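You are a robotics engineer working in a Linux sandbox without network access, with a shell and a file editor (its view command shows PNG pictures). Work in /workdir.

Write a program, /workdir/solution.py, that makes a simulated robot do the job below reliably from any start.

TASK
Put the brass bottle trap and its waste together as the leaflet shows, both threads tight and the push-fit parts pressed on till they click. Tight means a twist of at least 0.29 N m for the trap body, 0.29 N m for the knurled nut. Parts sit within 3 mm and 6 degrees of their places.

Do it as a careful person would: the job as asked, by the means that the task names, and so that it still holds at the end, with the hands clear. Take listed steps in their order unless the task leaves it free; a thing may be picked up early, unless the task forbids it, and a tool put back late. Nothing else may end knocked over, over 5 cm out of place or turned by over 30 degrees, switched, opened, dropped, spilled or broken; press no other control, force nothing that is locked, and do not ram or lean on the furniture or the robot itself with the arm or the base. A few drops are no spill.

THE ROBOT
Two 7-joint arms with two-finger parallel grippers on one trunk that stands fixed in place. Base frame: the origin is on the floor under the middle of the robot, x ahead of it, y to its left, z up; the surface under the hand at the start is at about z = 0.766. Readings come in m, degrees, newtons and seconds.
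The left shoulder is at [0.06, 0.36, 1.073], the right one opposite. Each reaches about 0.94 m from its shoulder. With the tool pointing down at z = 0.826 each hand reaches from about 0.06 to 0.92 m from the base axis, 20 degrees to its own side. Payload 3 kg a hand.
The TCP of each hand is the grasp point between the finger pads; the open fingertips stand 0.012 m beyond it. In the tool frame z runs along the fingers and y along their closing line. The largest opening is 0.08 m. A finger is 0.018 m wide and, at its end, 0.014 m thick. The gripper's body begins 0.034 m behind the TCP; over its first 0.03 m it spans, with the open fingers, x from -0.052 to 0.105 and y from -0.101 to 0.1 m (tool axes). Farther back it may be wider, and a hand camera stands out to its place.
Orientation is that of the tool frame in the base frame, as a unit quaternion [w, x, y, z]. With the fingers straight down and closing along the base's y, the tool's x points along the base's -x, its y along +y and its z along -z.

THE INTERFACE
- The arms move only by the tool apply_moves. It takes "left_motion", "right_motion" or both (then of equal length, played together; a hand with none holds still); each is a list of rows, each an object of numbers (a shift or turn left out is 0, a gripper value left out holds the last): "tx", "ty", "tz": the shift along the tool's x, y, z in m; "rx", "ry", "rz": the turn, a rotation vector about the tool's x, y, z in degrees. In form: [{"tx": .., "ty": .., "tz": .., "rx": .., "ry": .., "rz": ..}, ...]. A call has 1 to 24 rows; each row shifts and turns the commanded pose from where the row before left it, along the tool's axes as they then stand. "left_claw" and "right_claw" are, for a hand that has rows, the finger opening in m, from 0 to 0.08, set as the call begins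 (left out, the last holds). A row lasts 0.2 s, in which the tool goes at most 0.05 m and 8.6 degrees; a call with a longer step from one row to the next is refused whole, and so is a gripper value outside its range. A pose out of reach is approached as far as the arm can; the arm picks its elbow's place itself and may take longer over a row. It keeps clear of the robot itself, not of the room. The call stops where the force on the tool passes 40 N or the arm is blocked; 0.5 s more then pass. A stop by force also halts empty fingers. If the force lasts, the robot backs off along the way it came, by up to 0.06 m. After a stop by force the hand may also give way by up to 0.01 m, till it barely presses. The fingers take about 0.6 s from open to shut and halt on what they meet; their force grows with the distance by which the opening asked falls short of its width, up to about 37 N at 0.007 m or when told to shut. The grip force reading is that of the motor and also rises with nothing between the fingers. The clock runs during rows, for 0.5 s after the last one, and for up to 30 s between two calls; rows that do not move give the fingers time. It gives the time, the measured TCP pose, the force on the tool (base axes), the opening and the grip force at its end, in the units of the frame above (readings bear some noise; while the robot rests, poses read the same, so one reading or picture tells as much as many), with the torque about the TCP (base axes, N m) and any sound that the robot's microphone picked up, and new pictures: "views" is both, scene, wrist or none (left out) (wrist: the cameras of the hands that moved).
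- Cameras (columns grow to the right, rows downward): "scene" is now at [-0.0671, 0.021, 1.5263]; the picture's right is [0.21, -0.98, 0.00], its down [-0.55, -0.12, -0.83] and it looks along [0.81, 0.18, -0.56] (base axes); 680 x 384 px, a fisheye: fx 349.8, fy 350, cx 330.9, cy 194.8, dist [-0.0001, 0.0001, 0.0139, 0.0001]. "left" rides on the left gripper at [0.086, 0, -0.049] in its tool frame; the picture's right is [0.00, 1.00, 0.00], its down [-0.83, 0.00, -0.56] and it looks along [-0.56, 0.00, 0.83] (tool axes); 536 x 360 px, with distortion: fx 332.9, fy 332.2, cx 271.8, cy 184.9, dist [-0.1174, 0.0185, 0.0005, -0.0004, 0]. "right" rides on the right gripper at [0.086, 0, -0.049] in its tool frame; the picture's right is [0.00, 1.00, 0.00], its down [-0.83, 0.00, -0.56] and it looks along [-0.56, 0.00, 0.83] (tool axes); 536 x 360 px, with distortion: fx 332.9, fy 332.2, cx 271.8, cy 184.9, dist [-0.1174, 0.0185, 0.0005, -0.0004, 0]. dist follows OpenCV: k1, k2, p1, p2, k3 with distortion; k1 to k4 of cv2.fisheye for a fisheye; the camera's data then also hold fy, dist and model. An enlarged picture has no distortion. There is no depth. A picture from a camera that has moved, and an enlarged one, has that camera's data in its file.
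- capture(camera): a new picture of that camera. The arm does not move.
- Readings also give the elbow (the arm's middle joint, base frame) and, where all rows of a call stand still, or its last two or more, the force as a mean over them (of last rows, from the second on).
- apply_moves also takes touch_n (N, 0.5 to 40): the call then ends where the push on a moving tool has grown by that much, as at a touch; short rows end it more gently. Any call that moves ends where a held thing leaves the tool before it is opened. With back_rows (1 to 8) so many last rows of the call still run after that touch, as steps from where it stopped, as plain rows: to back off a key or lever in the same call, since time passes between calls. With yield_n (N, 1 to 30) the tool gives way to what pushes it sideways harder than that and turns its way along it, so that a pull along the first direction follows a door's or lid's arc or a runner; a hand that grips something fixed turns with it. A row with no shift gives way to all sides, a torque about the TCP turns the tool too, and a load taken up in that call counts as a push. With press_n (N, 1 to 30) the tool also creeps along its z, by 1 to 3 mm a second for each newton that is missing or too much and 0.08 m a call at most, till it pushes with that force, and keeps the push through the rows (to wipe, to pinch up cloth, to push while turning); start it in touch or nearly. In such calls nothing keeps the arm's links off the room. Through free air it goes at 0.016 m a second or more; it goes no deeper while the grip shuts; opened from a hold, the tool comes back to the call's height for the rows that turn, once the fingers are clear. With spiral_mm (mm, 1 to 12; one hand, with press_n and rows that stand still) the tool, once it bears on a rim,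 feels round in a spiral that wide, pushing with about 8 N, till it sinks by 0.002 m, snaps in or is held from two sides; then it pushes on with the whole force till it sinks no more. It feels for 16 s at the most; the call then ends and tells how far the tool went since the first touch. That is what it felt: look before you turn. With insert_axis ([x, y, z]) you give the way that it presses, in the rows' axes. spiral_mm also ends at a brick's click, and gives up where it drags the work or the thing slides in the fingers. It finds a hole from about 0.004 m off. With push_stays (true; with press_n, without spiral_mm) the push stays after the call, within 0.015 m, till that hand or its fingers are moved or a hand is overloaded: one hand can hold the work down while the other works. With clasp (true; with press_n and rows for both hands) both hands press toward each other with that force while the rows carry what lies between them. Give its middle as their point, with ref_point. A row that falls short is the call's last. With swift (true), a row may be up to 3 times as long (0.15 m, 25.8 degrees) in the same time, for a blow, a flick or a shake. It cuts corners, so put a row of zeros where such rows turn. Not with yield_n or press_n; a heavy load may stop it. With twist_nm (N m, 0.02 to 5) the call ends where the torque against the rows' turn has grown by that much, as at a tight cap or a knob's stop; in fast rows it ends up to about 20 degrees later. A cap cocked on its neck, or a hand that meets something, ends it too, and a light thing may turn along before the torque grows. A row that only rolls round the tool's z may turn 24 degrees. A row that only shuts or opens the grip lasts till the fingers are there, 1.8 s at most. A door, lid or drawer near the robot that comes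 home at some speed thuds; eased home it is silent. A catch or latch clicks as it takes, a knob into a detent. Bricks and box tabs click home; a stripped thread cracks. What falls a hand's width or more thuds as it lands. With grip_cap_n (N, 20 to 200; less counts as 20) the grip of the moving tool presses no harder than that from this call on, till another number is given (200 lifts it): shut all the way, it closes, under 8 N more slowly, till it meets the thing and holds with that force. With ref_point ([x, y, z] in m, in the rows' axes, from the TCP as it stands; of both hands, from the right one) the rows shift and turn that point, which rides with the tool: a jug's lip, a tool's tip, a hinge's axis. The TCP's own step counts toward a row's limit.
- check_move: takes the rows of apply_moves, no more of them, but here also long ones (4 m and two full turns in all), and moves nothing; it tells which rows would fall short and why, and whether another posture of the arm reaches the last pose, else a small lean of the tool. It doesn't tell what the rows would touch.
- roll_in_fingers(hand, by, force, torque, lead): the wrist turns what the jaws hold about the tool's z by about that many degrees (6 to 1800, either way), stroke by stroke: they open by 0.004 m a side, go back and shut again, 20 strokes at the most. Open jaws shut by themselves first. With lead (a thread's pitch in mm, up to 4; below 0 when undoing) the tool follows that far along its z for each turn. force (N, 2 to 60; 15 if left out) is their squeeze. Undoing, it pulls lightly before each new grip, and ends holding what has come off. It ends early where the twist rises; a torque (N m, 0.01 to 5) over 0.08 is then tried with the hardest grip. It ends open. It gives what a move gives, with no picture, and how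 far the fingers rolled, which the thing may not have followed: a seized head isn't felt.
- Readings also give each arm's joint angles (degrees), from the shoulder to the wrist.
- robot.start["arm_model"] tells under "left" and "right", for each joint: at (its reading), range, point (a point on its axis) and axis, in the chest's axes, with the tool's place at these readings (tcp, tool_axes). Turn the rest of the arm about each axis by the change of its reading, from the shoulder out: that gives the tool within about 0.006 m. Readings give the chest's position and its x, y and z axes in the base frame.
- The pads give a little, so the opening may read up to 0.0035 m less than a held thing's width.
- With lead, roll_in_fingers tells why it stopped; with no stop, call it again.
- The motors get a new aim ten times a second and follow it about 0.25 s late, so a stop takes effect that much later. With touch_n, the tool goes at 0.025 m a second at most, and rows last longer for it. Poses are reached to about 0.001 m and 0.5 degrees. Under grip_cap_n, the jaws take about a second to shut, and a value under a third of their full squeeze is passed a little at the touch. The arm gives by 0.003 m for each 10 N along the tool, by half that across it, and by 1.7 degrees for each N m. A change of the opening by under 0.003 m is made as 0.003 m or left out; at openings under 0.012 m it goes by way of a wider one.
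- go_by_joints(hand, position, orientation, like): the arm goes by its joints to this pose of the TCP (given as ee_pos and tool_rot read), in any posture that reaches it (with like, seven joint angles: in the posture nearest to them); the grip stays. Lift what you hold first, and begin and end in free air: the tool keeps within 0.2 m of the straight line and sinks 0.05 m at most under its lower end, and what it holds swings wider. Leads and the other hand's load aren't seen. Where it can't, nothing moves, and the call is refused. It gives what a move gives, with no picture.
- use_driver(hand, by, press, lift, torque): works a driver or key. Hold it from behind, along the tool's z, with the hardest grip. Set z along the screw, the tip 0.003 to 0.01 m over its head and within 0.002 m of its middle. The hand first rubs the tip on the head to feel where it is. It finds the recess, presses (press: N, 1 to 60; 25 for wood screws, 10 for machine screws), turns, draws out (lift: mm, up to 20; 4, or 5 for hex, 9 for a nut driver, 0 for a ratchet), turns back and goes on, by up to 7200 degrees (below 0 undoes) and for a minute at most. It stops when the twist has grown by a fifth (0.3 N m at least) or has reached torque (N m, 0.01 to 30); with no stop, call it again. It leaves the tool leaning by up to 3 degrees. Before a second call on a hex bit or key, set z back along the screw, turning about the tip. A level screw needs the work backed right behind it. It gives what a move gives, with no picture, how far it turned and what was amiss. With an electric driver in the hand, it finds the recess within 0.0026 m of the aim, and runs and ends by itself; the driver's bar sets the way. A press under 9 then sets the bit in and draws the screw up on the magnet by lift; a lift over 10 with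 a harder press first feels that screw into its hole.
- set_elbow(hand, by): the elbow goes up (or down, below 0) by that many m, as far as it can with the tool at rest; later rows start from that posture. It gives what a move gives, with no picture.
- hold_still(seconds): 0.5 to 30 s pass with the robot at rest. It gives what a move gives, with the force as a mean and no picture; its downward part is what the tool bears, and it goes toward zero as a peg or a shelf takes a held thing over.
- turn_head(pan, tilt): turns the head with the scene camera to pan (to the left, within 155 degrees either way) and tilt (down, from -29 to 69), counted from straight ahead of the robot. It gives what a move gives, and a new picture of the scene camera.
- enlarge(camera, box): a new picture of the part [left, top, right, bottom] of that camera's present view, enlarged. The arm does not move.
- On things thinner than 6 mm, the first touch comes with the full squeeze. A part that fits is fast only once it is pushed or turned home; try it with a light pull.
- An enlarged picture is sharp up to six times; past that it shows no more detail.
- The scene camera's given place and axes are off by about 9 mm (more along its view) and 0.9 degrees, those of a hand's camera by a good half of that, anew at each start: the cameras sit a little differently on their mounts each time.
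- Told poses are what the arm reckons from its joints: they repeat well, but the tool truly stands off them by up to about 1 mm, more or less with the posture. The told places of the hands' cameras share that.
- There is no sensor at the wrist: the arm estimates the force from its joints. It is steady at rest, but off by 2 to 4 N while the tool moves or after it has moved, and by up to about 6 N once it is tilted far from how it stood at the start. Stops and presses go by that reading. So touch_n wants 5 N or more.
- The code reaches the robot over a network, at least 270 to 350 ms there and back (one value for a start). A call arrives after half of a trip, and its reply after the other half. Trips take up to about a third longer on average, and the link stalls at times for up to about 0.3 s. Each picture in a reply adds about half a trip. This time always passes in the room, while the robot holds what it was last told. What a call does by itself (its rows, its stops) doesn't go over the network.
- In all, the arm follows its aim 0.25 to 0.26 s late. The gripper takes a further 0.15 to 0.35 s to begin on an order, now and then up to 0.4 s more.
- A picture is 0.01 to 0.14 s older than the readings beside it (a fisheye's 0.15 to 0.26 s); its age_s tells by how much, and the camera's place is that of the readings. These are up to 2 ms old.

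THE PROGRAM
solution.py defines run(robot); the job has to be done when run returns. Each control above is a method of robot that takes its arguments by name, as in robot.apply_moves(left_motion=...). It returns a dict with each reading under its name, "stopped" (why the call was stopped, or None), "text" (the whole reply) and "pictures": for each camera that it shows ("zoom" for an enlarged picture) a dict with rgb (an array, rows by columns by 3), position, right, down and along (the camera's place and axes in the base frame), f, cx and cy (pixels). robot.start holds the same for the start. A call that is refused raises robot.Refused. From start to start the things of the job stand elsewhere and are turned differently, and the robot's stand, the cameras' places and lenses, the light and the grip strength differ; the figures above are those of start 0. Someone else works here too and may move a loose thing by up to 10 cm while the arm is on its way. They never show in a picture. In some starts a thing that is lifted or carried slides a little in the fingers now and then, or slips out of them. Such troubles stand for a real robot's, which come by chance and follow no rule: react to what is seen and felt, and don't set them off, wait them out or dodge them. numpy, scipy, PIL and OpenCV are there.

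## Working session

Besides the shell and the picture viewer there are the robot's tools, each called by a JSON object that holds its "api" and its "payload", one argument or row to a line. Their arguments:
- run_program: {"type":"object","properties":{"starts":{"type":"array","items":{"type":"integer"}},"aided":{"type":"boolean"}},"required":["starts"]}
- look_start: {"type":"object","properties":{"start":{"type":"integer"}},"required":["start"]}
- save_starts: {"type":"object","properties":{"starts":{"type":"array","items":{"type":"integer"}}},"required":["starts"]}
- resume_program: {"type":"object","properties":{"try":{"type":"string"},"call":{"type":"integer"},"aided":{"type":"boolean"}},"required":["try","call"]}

Start 0 reads:
clock: 0.0
left_ee_pos: [0.5496, 0.3028, 1.0881]
left_tool_rot: [0.0, 0.0, 1.0, 0.0]
left_wrist_force: [0.0, 0.0, 0.0]
left_moment: [0.0, 0.0, 0.0]
left_gripper_width: 0.0801
left_grip_force: 0.0
left_joint angles: [2.9, -10.1, 3.6, 127.5, 0.7, 62.6, 6.1]
left_elbow: [0.0849, 0.3539, 1.399]
right_ee_pos: [0.6832, -0.1512, 1.0257]
right_tool_rot: [0.0, 0.0, 1.0, 0.0]
right_wrist_force: [0.0, 0.0, 0.0]
right_moment: [0.0, 0.0, 0.0]
right_gripper_width: 0.0801
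right_grip_force: 0.0
right_joint angles: [14.6, 21.2, 4.5, 96.5, -1.9, 62.4, 19.7]
right_elbow: [0.243, -0.306, 1.3381]
chest position: [-0.0001, 0.0001, 1.073]
chest axes: [[1.0, 0.0, 0.0], [0.0, 1.0, 0.0], [0.0, 0.0, 1.0]]
head pan, tilt: [12.3, 33.9]
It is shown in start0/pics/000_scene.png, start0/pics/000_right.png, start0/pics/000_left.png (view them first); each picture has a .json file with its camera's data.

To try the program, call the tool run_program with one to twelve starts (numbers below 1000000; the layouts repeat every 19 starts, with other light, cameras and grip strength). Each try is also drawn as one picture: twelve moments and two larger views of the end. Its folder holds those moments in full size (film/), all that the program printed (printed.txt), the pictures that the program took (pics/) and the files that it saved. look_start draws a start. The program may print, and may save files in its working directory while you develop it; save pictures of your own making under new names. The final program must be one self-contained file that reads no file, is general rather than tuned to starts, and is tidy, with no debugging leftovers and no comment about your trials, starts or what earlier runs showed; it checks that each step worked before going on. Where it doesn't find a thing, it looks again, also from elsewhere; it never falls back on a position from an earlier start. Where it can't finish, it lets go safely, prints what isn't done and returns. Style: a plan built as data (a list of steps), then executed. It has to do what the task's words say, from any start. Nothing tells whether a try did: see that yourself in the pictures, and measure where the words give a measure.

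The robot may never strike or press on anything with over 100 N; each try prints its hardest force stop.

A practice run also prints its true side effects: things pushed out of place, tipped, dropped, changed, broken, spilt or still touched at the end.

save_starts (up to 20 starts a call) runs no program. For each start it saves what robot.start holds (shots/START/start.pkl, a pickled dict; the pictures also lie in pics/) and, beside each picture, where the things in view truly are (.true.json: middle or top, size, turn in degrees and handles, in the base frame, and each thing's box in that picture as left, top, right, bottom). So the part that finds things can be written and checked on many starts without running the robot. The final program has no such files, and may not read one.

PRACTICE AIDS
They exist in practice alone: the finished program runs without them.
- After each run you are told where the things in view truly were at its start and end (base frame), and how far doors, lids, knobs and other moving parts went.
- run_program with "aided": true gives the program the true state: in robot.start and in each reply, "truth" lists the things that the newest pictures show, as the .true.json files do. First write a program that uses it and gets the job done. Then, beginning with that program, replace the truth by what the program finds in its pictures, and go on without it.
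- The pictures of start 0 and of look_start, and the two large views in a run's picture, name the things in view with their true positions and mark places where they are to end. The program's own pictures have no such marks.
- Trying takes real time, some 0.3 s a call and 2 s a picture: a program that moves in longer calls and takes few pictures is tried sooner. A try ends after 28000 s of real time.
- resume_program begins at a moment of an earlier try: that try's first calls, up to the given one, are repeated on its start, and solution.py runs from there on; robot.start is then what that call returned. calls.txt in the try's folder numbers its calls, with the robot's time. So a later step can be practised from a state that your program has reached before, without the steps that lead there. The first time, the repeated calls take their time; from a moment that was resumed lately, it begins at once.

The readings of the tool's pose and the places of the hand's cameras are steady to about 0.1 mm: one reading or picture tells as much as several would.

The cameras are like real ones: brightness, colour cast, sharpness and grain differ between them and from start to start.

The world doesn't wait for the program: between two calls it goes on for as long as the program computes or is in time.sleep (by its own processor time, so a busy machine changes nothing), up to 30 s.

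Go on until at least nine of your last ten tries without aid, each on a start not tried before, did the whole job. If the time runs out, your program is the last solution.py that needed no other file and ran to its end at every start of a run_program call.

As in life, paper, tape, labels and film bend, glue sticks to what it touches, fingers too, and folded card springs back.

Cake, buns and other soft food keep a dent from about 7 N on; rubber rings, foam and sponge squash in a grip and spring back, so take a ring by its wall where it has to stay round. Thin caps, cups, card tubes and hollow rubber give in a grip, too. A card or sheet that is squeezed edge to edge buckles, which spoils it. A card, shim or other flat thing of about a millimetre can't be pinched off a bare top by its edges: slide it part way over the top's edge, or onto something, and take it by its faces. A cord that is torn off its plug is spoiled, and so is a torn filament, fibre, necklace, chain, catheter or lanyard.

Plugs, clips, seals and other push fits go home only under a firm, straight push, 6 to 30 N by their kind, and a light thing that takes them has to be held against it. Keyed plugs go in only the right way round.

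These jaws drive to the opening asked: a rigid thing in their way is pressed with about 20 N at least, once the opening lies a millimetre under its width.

```bash
cd /workdir; ls -laR . | head -50; cat start0/pics/*.json; nproc; free -g; python3 -c "import cv2, scipy, numpy; print(cv2.__version__, scipy.__version__, numpy.__version__)"; python3 --version
```

```text
.:
total 16
drwxr-xr-x  4 agent agent 4096 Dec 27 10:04 .
drwxr-xr-x 22 root  root  4096 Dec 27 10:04 ..
drwxr-xr-x  2 agent agent 4096 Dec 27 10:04 pics
drwxr-xr-x  3 agent agent 4096 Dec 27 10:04 start0

./pics:
total 8
drwxr-xr-x 2 agent agent 4096 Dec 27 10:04 .
drwxr-xr-x 4 agent agent 4096 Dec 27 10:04 ..

./start0:
total 12
drwxr-xr-x 3 agent agent 4096 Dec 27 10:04 .
drwxr-xr-x 4 agent agent 4096 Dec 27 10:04 ..
drwxr-xr-x 2 agent agent 4096 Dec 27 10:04 pics

./start0/pics:
total 956
drwxr-xr-x 2 agent agent   4096 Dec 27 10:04 .
drwxr-xr-x 3 agent agent   4096 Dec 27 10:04 ..
-rw-r--r-- 1 agent agent    274 Jan  1  1970 000_left.json
-rw-r--r-- 1 agent agent 260684 Jan  1  1970 000_left.png
-rw-r--r-- 1 agent agent    275 Jan  1  1970 000_right.json
-rw-r--r-- 1 agent agent 252161 Jan  1  1970 000_right.png
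-rw-r--r-- 1 agent agent    274 Jan  1  1970 000_scene.json
-rw-r--r-- 1 agent agent 438958 Jan  1  1970 000_scene.png
{"position": [0.4645, 0.3034, 1.1372], "right": [-0.0019, 1.0, 0.0009], "down": [0.8274, 0.0011, 0.5616], "along": [0.5616, 0.0018, -0.8274], "f": 332.9, "cx": 271.8, "cy": 184.9, "fy": 332.2, "dist": [-0.1174, 0.0185, 0.0005, -0.0004, 0], "model": "radial", "age_s": 0.094}{"position": [0.5972, -0.1513, 1.0742], "right": [-0.0011, 1.0, 0.0003], "down": [0.8274, 0.0008, 0.5616], "along": [0.5616, 0.0009, -0.8274], "f": 332.9, "cx": 271.8, "cy": 184.9, "fy": 332.2, "dist": [-0.1174, 0.0185, 0.0005, -0.0004, 0], "model": "radial", "age_s": 0.089}{"position": [-0.0671, 0.021, 1.5263], "right": [0.2123, -0.9772, 0.0], "down": [-0.5457, -0.1185, -0.8296], "along": [0.8107, 0.1761, -0.5584], "f": 349.8, "cx": 330.9, "cy": 194.8, "fy": 350.0, "dist": [-0.0001, 0.0001, 0.0139, 0.0001], "model": "fisheye", "age_s": 0.221}2
               total        used        free      shared  buff/cache   available
Mem:               3           0           3           0           0           3
Swap:              0           0           0
4.12.0 1.16.1 2.3.5
Python 3.13.15
```

View /workdir/start0/pics/000_scene.png

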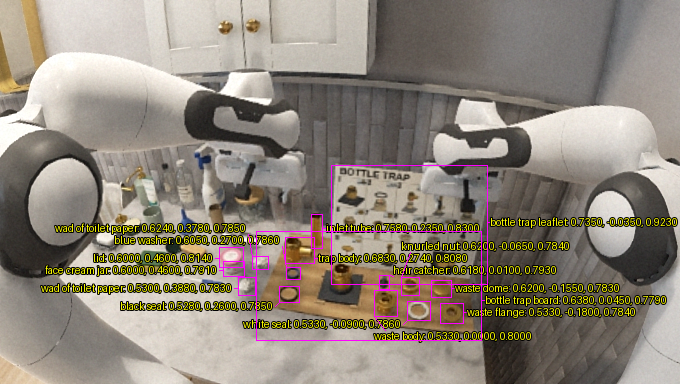

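View /workdir/start0/pics/000_right.png

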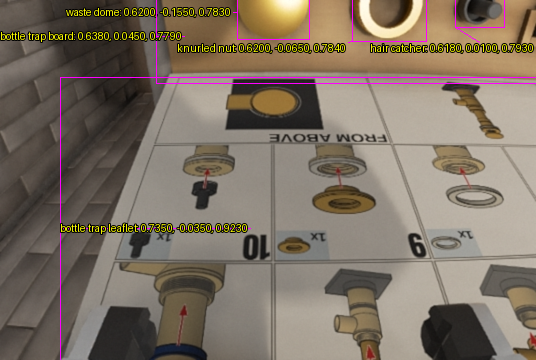

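View /workdir/start0/pics/000_left.png

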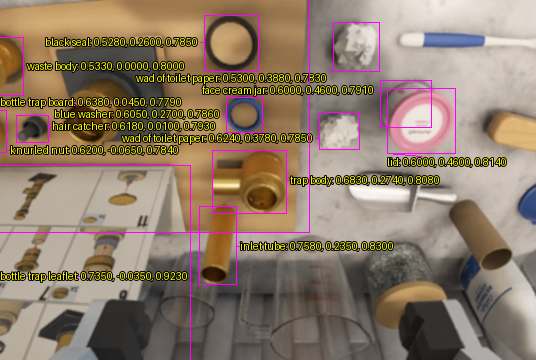

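{"api": "save_starts", "payload": {
  "starts": [0,1,2,3,4,5,6,7,8,9,10,11,12,13,14,15,16,17,18]
}}

```text
shots/0: start.pkl, pics/000_scene.true.json, pics/000_right.true.json, pics/000_left.true.json
shots/1: start.pkl, pics/000_scene.true.json, pics/000_right.true.json, pics/000_left.true.json
shots/2: start.pkl, pics/000_scene.true.json, pics/000_right.true.json, pics/000_left.true.json
shots/3: start.pkl, pics/000_scene.true.json, pics/000_right.true.json, pics/000_left.true.json
shots/4: start.pkl, pics/000_scene.true.json, pics/000_right.true.json, pics/000_left.true.json
shots/5: start.pkl, pics/000_scene.true.json, pics/000_right.true.json, pics/000_left.true.json
shots/6: start.pkl, pics/000_scene.true.json, pics/000_right.true.json, pics/000_left.true.json
shots/7: start.pkl, pics/000_scene.true.json, pics/000_right.true.json, pics/000_left.true.json
shots/8: start.pkl, pics/000_scene.true.json, pics/000_right.true.json, pics/000_left.true.json
shots/9: start.pkl, pics/000_scene.true.json, pics/000_right.true.json, pics/000_left.true.json
shots/10: start.pkl, pics/000_scene.true.json, pics/000_right.true.json, pics/000_left.true.json
shots/11: start.pkl, pics/000_scene.true.json, pics/000_right.true.json, pics/000_left.true.json
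shots/12: start.pkl, pics/000_scene.true.json, pics/000_right.true.json, pics/000_left.true.json
shots/13: start.pkl, pics/000_scene.true.json, pics/000_right.true.json, pics/000_left.true.json
shots/14: start.pkl, pics/000_scene.true.json, pics/000_right.true.json, pics/000_left.true.json
shots/15: start.pkl, pics/000_scene.true.json, pics/000_right.true.json, pics/000_left.true.json
shots/16: start.pkl, pics/000_scene.true.json, pics/000_right.true.json, pics/000_left.true.json
shots/17: start.pkl, pics/000_scene.true.json, pics/000_right.true.json, pics/000_left.true.json
shots/18: start.pkl, pics/000_scene.true.json, pics/000_right.true.json, pics/000_left.true.json
```

{"api": "look_start", "payload": {
  "start": 1
}}

```text
clock: 0.0
left_ee_pos: [0.5406, 0.2287, 1.0298]
left_tool_rot: [0.0, 0.0, 1.0, 0.0]
left_wrist_force: [0.0, 0.0, 0.0]
left_moment: [0.0, 0.0, 0.0]
left_gripper_width: 0.08
left_grip_force: 0.1
left_joint angles: [9.2, -5.7, 6.0, 131.6, 0.7, 54.0, 14.7]
left_elbow: [0.1079, 0.3431, 1.396]
right_ee_pos: [0.6464, -0.2652, 1.1216]
right_tool_rot: [0.0, 0.0, 1.0, 0.0]
right_wrist_force: [0.0, 0.0, 0.0]
right_moment: [0.0, 0.0, 0.0]
right_gripper_width: 0.08
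right_grip_force: 0.1
right_joint angles: [6.4, 6.3, 2.9, 103.0, -0.3, 70.7, 9.4]
right_elbow: [0.1748, -0.3429, 1.378]
chest position: [0.0001, 0.0, 1.073]
chest axes: [[1.0, 0.0, 0.0], [0.0, 1.0, 0.0], [0.0, 0.0, 1.0]]
head pan, tilt: [-3.7, 51.6]
pictures: runs/002_start1/pics/000_scene.png, runs/002_start1/pics/000_right.png, runs/002_start1/pics/000_left.png
```

```bash
cd /workdir; cat shots/0/pics/000_scene.true.json; echo; ls shots/0/pics; python3 -c "
import pickle
d=pickle.load(open('shots/0/start.pkl','rb'))
for k,v in d.items():
    if k=='pictures':
        for c,p in v.items(): print(c,{a:(b if a!='rgb' else b.shape) for a,b in p.items()})
    else: print(k,':',v)
"
```

```text
{"time_s": 0.0, "things": [{"name": "black seal", "centre": [0.528, 0.26, 0.785], "size": [0.053, 0.053, 0.005], "yaw": -90.0, "tilt": 0, "foot_top_z": [0.783, 0.788], "box": [279, 286, 299, 302]}, {"name": "inlet tube", "centre": [0.758, 0.235, 0.83], "size": [0.031, 0.031, 0.11], "yaw": -90.0, "tilt": 0, "foot_top_z": [0.775, 0.885], "box": [311, 214, 322, 248]}, {"name": "blue washer", "centre": [0.605, 0.27, 0.786], "size": [0.039, 0.039, 0.007], "yaw": -90.0, "tilt": 0, "foot_top_z": [0.783, 0.79], "box": [286, 267, 300, 279]}, {"name": "white seal", "centre": [0.533, -0.09, 0.786], "size": [0.057, 0.057, 0.006], "yaw": -90.0, "tilt": 0, "foot_top_z": [0.783, 0.789], "box": [407, 301, 430, 320]}, {"name": "hair catcher", "centre": [0.618, 0.01, 0.793], "size": [0.026, 0.026, 0.036], "yaw": -90.0, "tilt": 0, "foot_top_z": [0.775, 0.811], "box": [379, 275, 389, 289]}, {"name": "trap body", "centre": [0.683, 0.274, 0.808], "size": [0.084, 0.053, 0.066], "yaw": -90.0, "tilt": 0, "foot_top_z": [0.775, 0.841], "box": [285, 237, 314, 263]}, {"name": "knurled nut", "centre": [0.62, -0.065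, 0.784], "size": [0.049, 0.049, 0.019], "yaw": -90.0, "tilt": 0, "foot_top_z": [0.775, 0.794], "box": [401, 277, 419, 295]}, {"name": "waste body", "centre": [0.533, 0.0, 0.8], "size": [0.057, 0.057, 0.05], "yaw": -90.0, "tilt": 0, "foot_top_z": [0.775, 0.825], "box": [374, 290, 397, 316]}, {"name": "waste flange", "centre": [0.533, -0.18, 0.784], "size": [0.057, 0.057, 0.018], "yaw": -90.0, "tilt": 0, "foot_top_z": [0.775, 0.793], "box": [440, 303, 463, 323]}, {"name": "waste dome", "centre": [0.62, -0.155, 0.783], "size": [0.054, 0.054, 0.017], "yaw": -90.0, "tilt": 0, "foot_top_z": [0.775, 0.792], "box": [431, 280, 451, 297]}, {"name": "bottle trap leaflet", "centre": [0.735, -0.035, 0.923], "size": [0.42, 0.115, 0.296], "yaw": -90.0, "tilt": 0, "foot_top_z": [0.775, 1.071], "box": [331, 165, 487, 284]}, {"name": "lid", "centre": [0.6, 0.46, 0.814], "size": [0.072, 0.072, 0.01], "yaw": -90.0, "tilt": 0, "foot_top_z": [0.809, 0.819], "box": [219, 247, 243, 267]}, {"name": "wad of toilet paper", "centre": [0.53, 0.388, 0.783], "size": [0.052, 0.038, 0.037], "yaw": 8.0, "tilt": 9, "foot_top_z": [0.761, 0.806], "box": [238, 277, 255, 295]}, {"name": "wad of toilet paper", "centre": [0.624, 0.378, 0.785], "size": [0.047, 0.046, 0.04], "yaw": 121.0, "tilt": 19, "foot_top_z": [0.758, 0.812], "box": [252, 256, 268, 269]}, {"name": "bottle trap board", "centre": [0.638, 0.045, 0.779], "size": [0.58, 0.31, 0.027], "yaw": -90.0, "tilt": 0, "foot_top_z": [0.766, 0.793], "box": [256, 231, 481, 340]}, {"name": "face cream jar", "centre": [0.6, 0.46, 0.791], "size": [0.064, 0.064, 0.049], "yaw": -90.0, "tilt": 0, "foot_top_z": [0.766, 0.815], "box": [223, 261, 244, 276]}]}
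000_left.json
000_left.png
000_left.true.json
000_right.json
000_right.png
000_right.true.json
000_scene.json
000_scene.png
000_scene.true.json
stopped : None
text : clock: 0.0
left_ee_pos: [0.5496, 0.3028, 1.0881]
left_tool_rot: [0.0, 0.0, 1.0, 0.0]
left_wrist_force: [0.0, 0.0, 0.0]
left_moment: [0.0, 0.0, 0.0]
left_gripper_width: 0.0801
left_grip_force: 0.0
left_joint angles: [2.9, -10.1, 3.6, 127.5, 0.7, 62.6, 6.1]
left_elbow: [0.0849, 0.3539, 1.399]
right_ee_pos: [0.6832, -0.1512, 1.0257]
right_tool_rot: [0.0, 0.0, 1.0, 0.0]
right_wrist_force: [0.0, 0.0, 0.0]
right_moment: [0.0, 0.0, 0.0]
right_gripper_width: 0.0801
right_grip_force: 0.0
right_joint angles: [14.6, 21.2, 4.5, 96.5, -1.9, 62.4, 19.7]
right_elbow: [0.243, -0.306, 1.3381]
chest position: [-0.0001, 0.0001, 1.073]
chest axes: [[1.0, 0.0, 0.0], [0.0, 1.0, 0.0], [0.0, 0.0, 1.0]]
head pan, tilt: [12.3, 33.9]
clock : 0.0
left_ee_pos : [0.5496, 0.3028, 1.0881]
left_tool_rot : [0.0, 0.0, 1.0, 0.0]
left_wrist_force : [0.0, 0.0, 0.0]
left_moment : [0.0, 0.0, 0.0]
left_gripper_width : 0.0801
left_grip_force : 0.0
left_joint angles : [2.9, -10.1, 3.6, 127.5, 0.7, 62.6, 6.1]
left_elbow : [0.0849, 0.3539, 1.399]
right_ee_pos : [0.6832, -0.1512, 1.0257]
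right_tool_rot : [0.0, 0.0, 1.0, 0.0]
right_wrist_force : [0.0, 0.0, 0.0]
right_moment : [0.0, 0.0, 0.0]
right_gripper_width : 0.0801
right_grip_force : 0.0
right_joint angles : [14.6, 21.2, 4.5, 96.5, -1.9, 62.4, 19.7]
right_elbow : [0.243, -0.306, 1.3381]
chest position : [-0.0001, 0.0001, 1.073]
chest axes : [[1.0, 0.0, 0.0], [0.0, 1.0, 0.0], [0.0, 0.0, 1.0]]
head pan, tilt : [12.3, 33.9]
scene {'position': array([-0.0671,  0.021 ,  1.5263]), 'right': array([ 0.2123, -0.9772,  0.    ]), 'down': array([-0.5457, -0.1185, -0.8296]), 'along': array([ 0.8107,  0.1761, -0.5584]), 'f': 349.8, 'cx': 330.9, 'cy': 194.8, 'fy': 350.0, 'dist': array([-0.0001,  0.0001,  0.0139,  0.0001]), 'model': 'fisheye', 'age_s': 0.221, 'rgb': (384, 680, 3)}
right {'position': array([ 0.5972, -0.1513,  1.0742]), 'right': array([-1.1e-03,  1.0e+00,  3.0e-04]), 'down': array([8.274e-01, 8.000e-04, 5.616e-01]), 'along': array([ 0.5616,  0.0009, -0.8274]), 'f': 332.9, 'cx': 271.8, 'cy': 184.9, 'fy': 332.2, 'dist': array([-0.1174,  0.0185,  0.0005, -0.0004,  0.    ]), 'model': 'radial', 'age_s': 0.089, 'rgb': (360, 536, 3)}
left {'position': array([0.4645, 0.3034, 1.1372]), 'right': array([-1.9e-03,  1.0e+00,  9.0e-04]), 'down': array([0.8274, 0.0011, 0.5616]), 'along': array([ 0.5616,  0.0018, -0.8274]), 'f': 332.9, 'cx': 271.8, 'cy': 184.9, 'fy': 332.2, 'dist': array([-0.1174,  0.0185,  0.0005, -0.0004,  0.    ]), 'model': 'radial', 'age_s': 0.094, 'rgb': (360, 536, 3)}
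arm_model : {'left': {'at': [2.87, -10.09, 3.6, 127.46, 0.72, 62.61, 6.09], 'range': [[-164.0, 164.0], [-99.0, 99.0], [-164.0, 164.0], [6.0, 174.0], [-164.0, 164.0], [-33.0, 179.0], [-209.0, 119.0]], 'point': [[0.06, 0.36, 0.0], [0.06, 0.36, 0.0], [0.0047, 0.3628, 0.3111], [0.0854, 0.3535, 0.3255], [0.4621, 0.3124, 0.2221], [0.4621, 0.3124, 0.2221], [0.5496, 0.303, 0.1151]], 'axis': [[0.0, 0.0, -1.0], [0.05, 0.9988, 0.0], [0.1749, -0.0088, -0.9845], [0.1116, 0.9937, 0.011], [-0.8829, 0.0941, 0.46], [0.1059, 0.9944, -0.0002], [0.0, 0.0002, 1.0]], 'slides': [False, False, False, False, False, False, False], 'tcp': [0.5496, 0.303, 0.0151], 'tool_axes': [[-1.0, -0.0002, 0.0], [-0.0002, 1.0, -0.0002], [0.0, -0.0002, -1.0]]}, 'right': {'at': [14.6, 21.19, 4.51, 96.53, -1.87, 62.37, 19.69], 'range': [[-164.0, 164.0], [-99.0, 99.0], [-164.0, 164.0], [6.0, 174.0], [-164.0, 164.0], [-33.0, 179.0], [-209.0, 119.0]], 'point': [[0.06, -0.36, 0.0], [0.06, -0.36, 0.0], [0.1705, -0.3312, 0.2946], [0.2431, -0.3056, 0.2649], [0.6003, -0.1807, 0.1597], [0.6003, -0.1807, 0.1597], [0.6832, -0.1512, 0.0527]], 'axis': [[0.0, 0.0, 1.0], [-0.2521, 0.9677, 0.0], [0.3498, 0.0911, 0.9324], [-0.3223, 0.9462, 0.0284], [0.8341, 0.2981, -0.4641], [-0.3367, 0.9416, -0.0004], [-0.0001, -0.0005, -1.0]], 'slides': [False, False, False, False, False, False, False], 'tcp': [0.6832, -0.1512, -0.0473], 'tool_axes': [[-1.0, 0.0003, 0.0001], [0.0003, 1.0, -0.0005], [-0.0001, -0.0005, -1.0]]}}
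```

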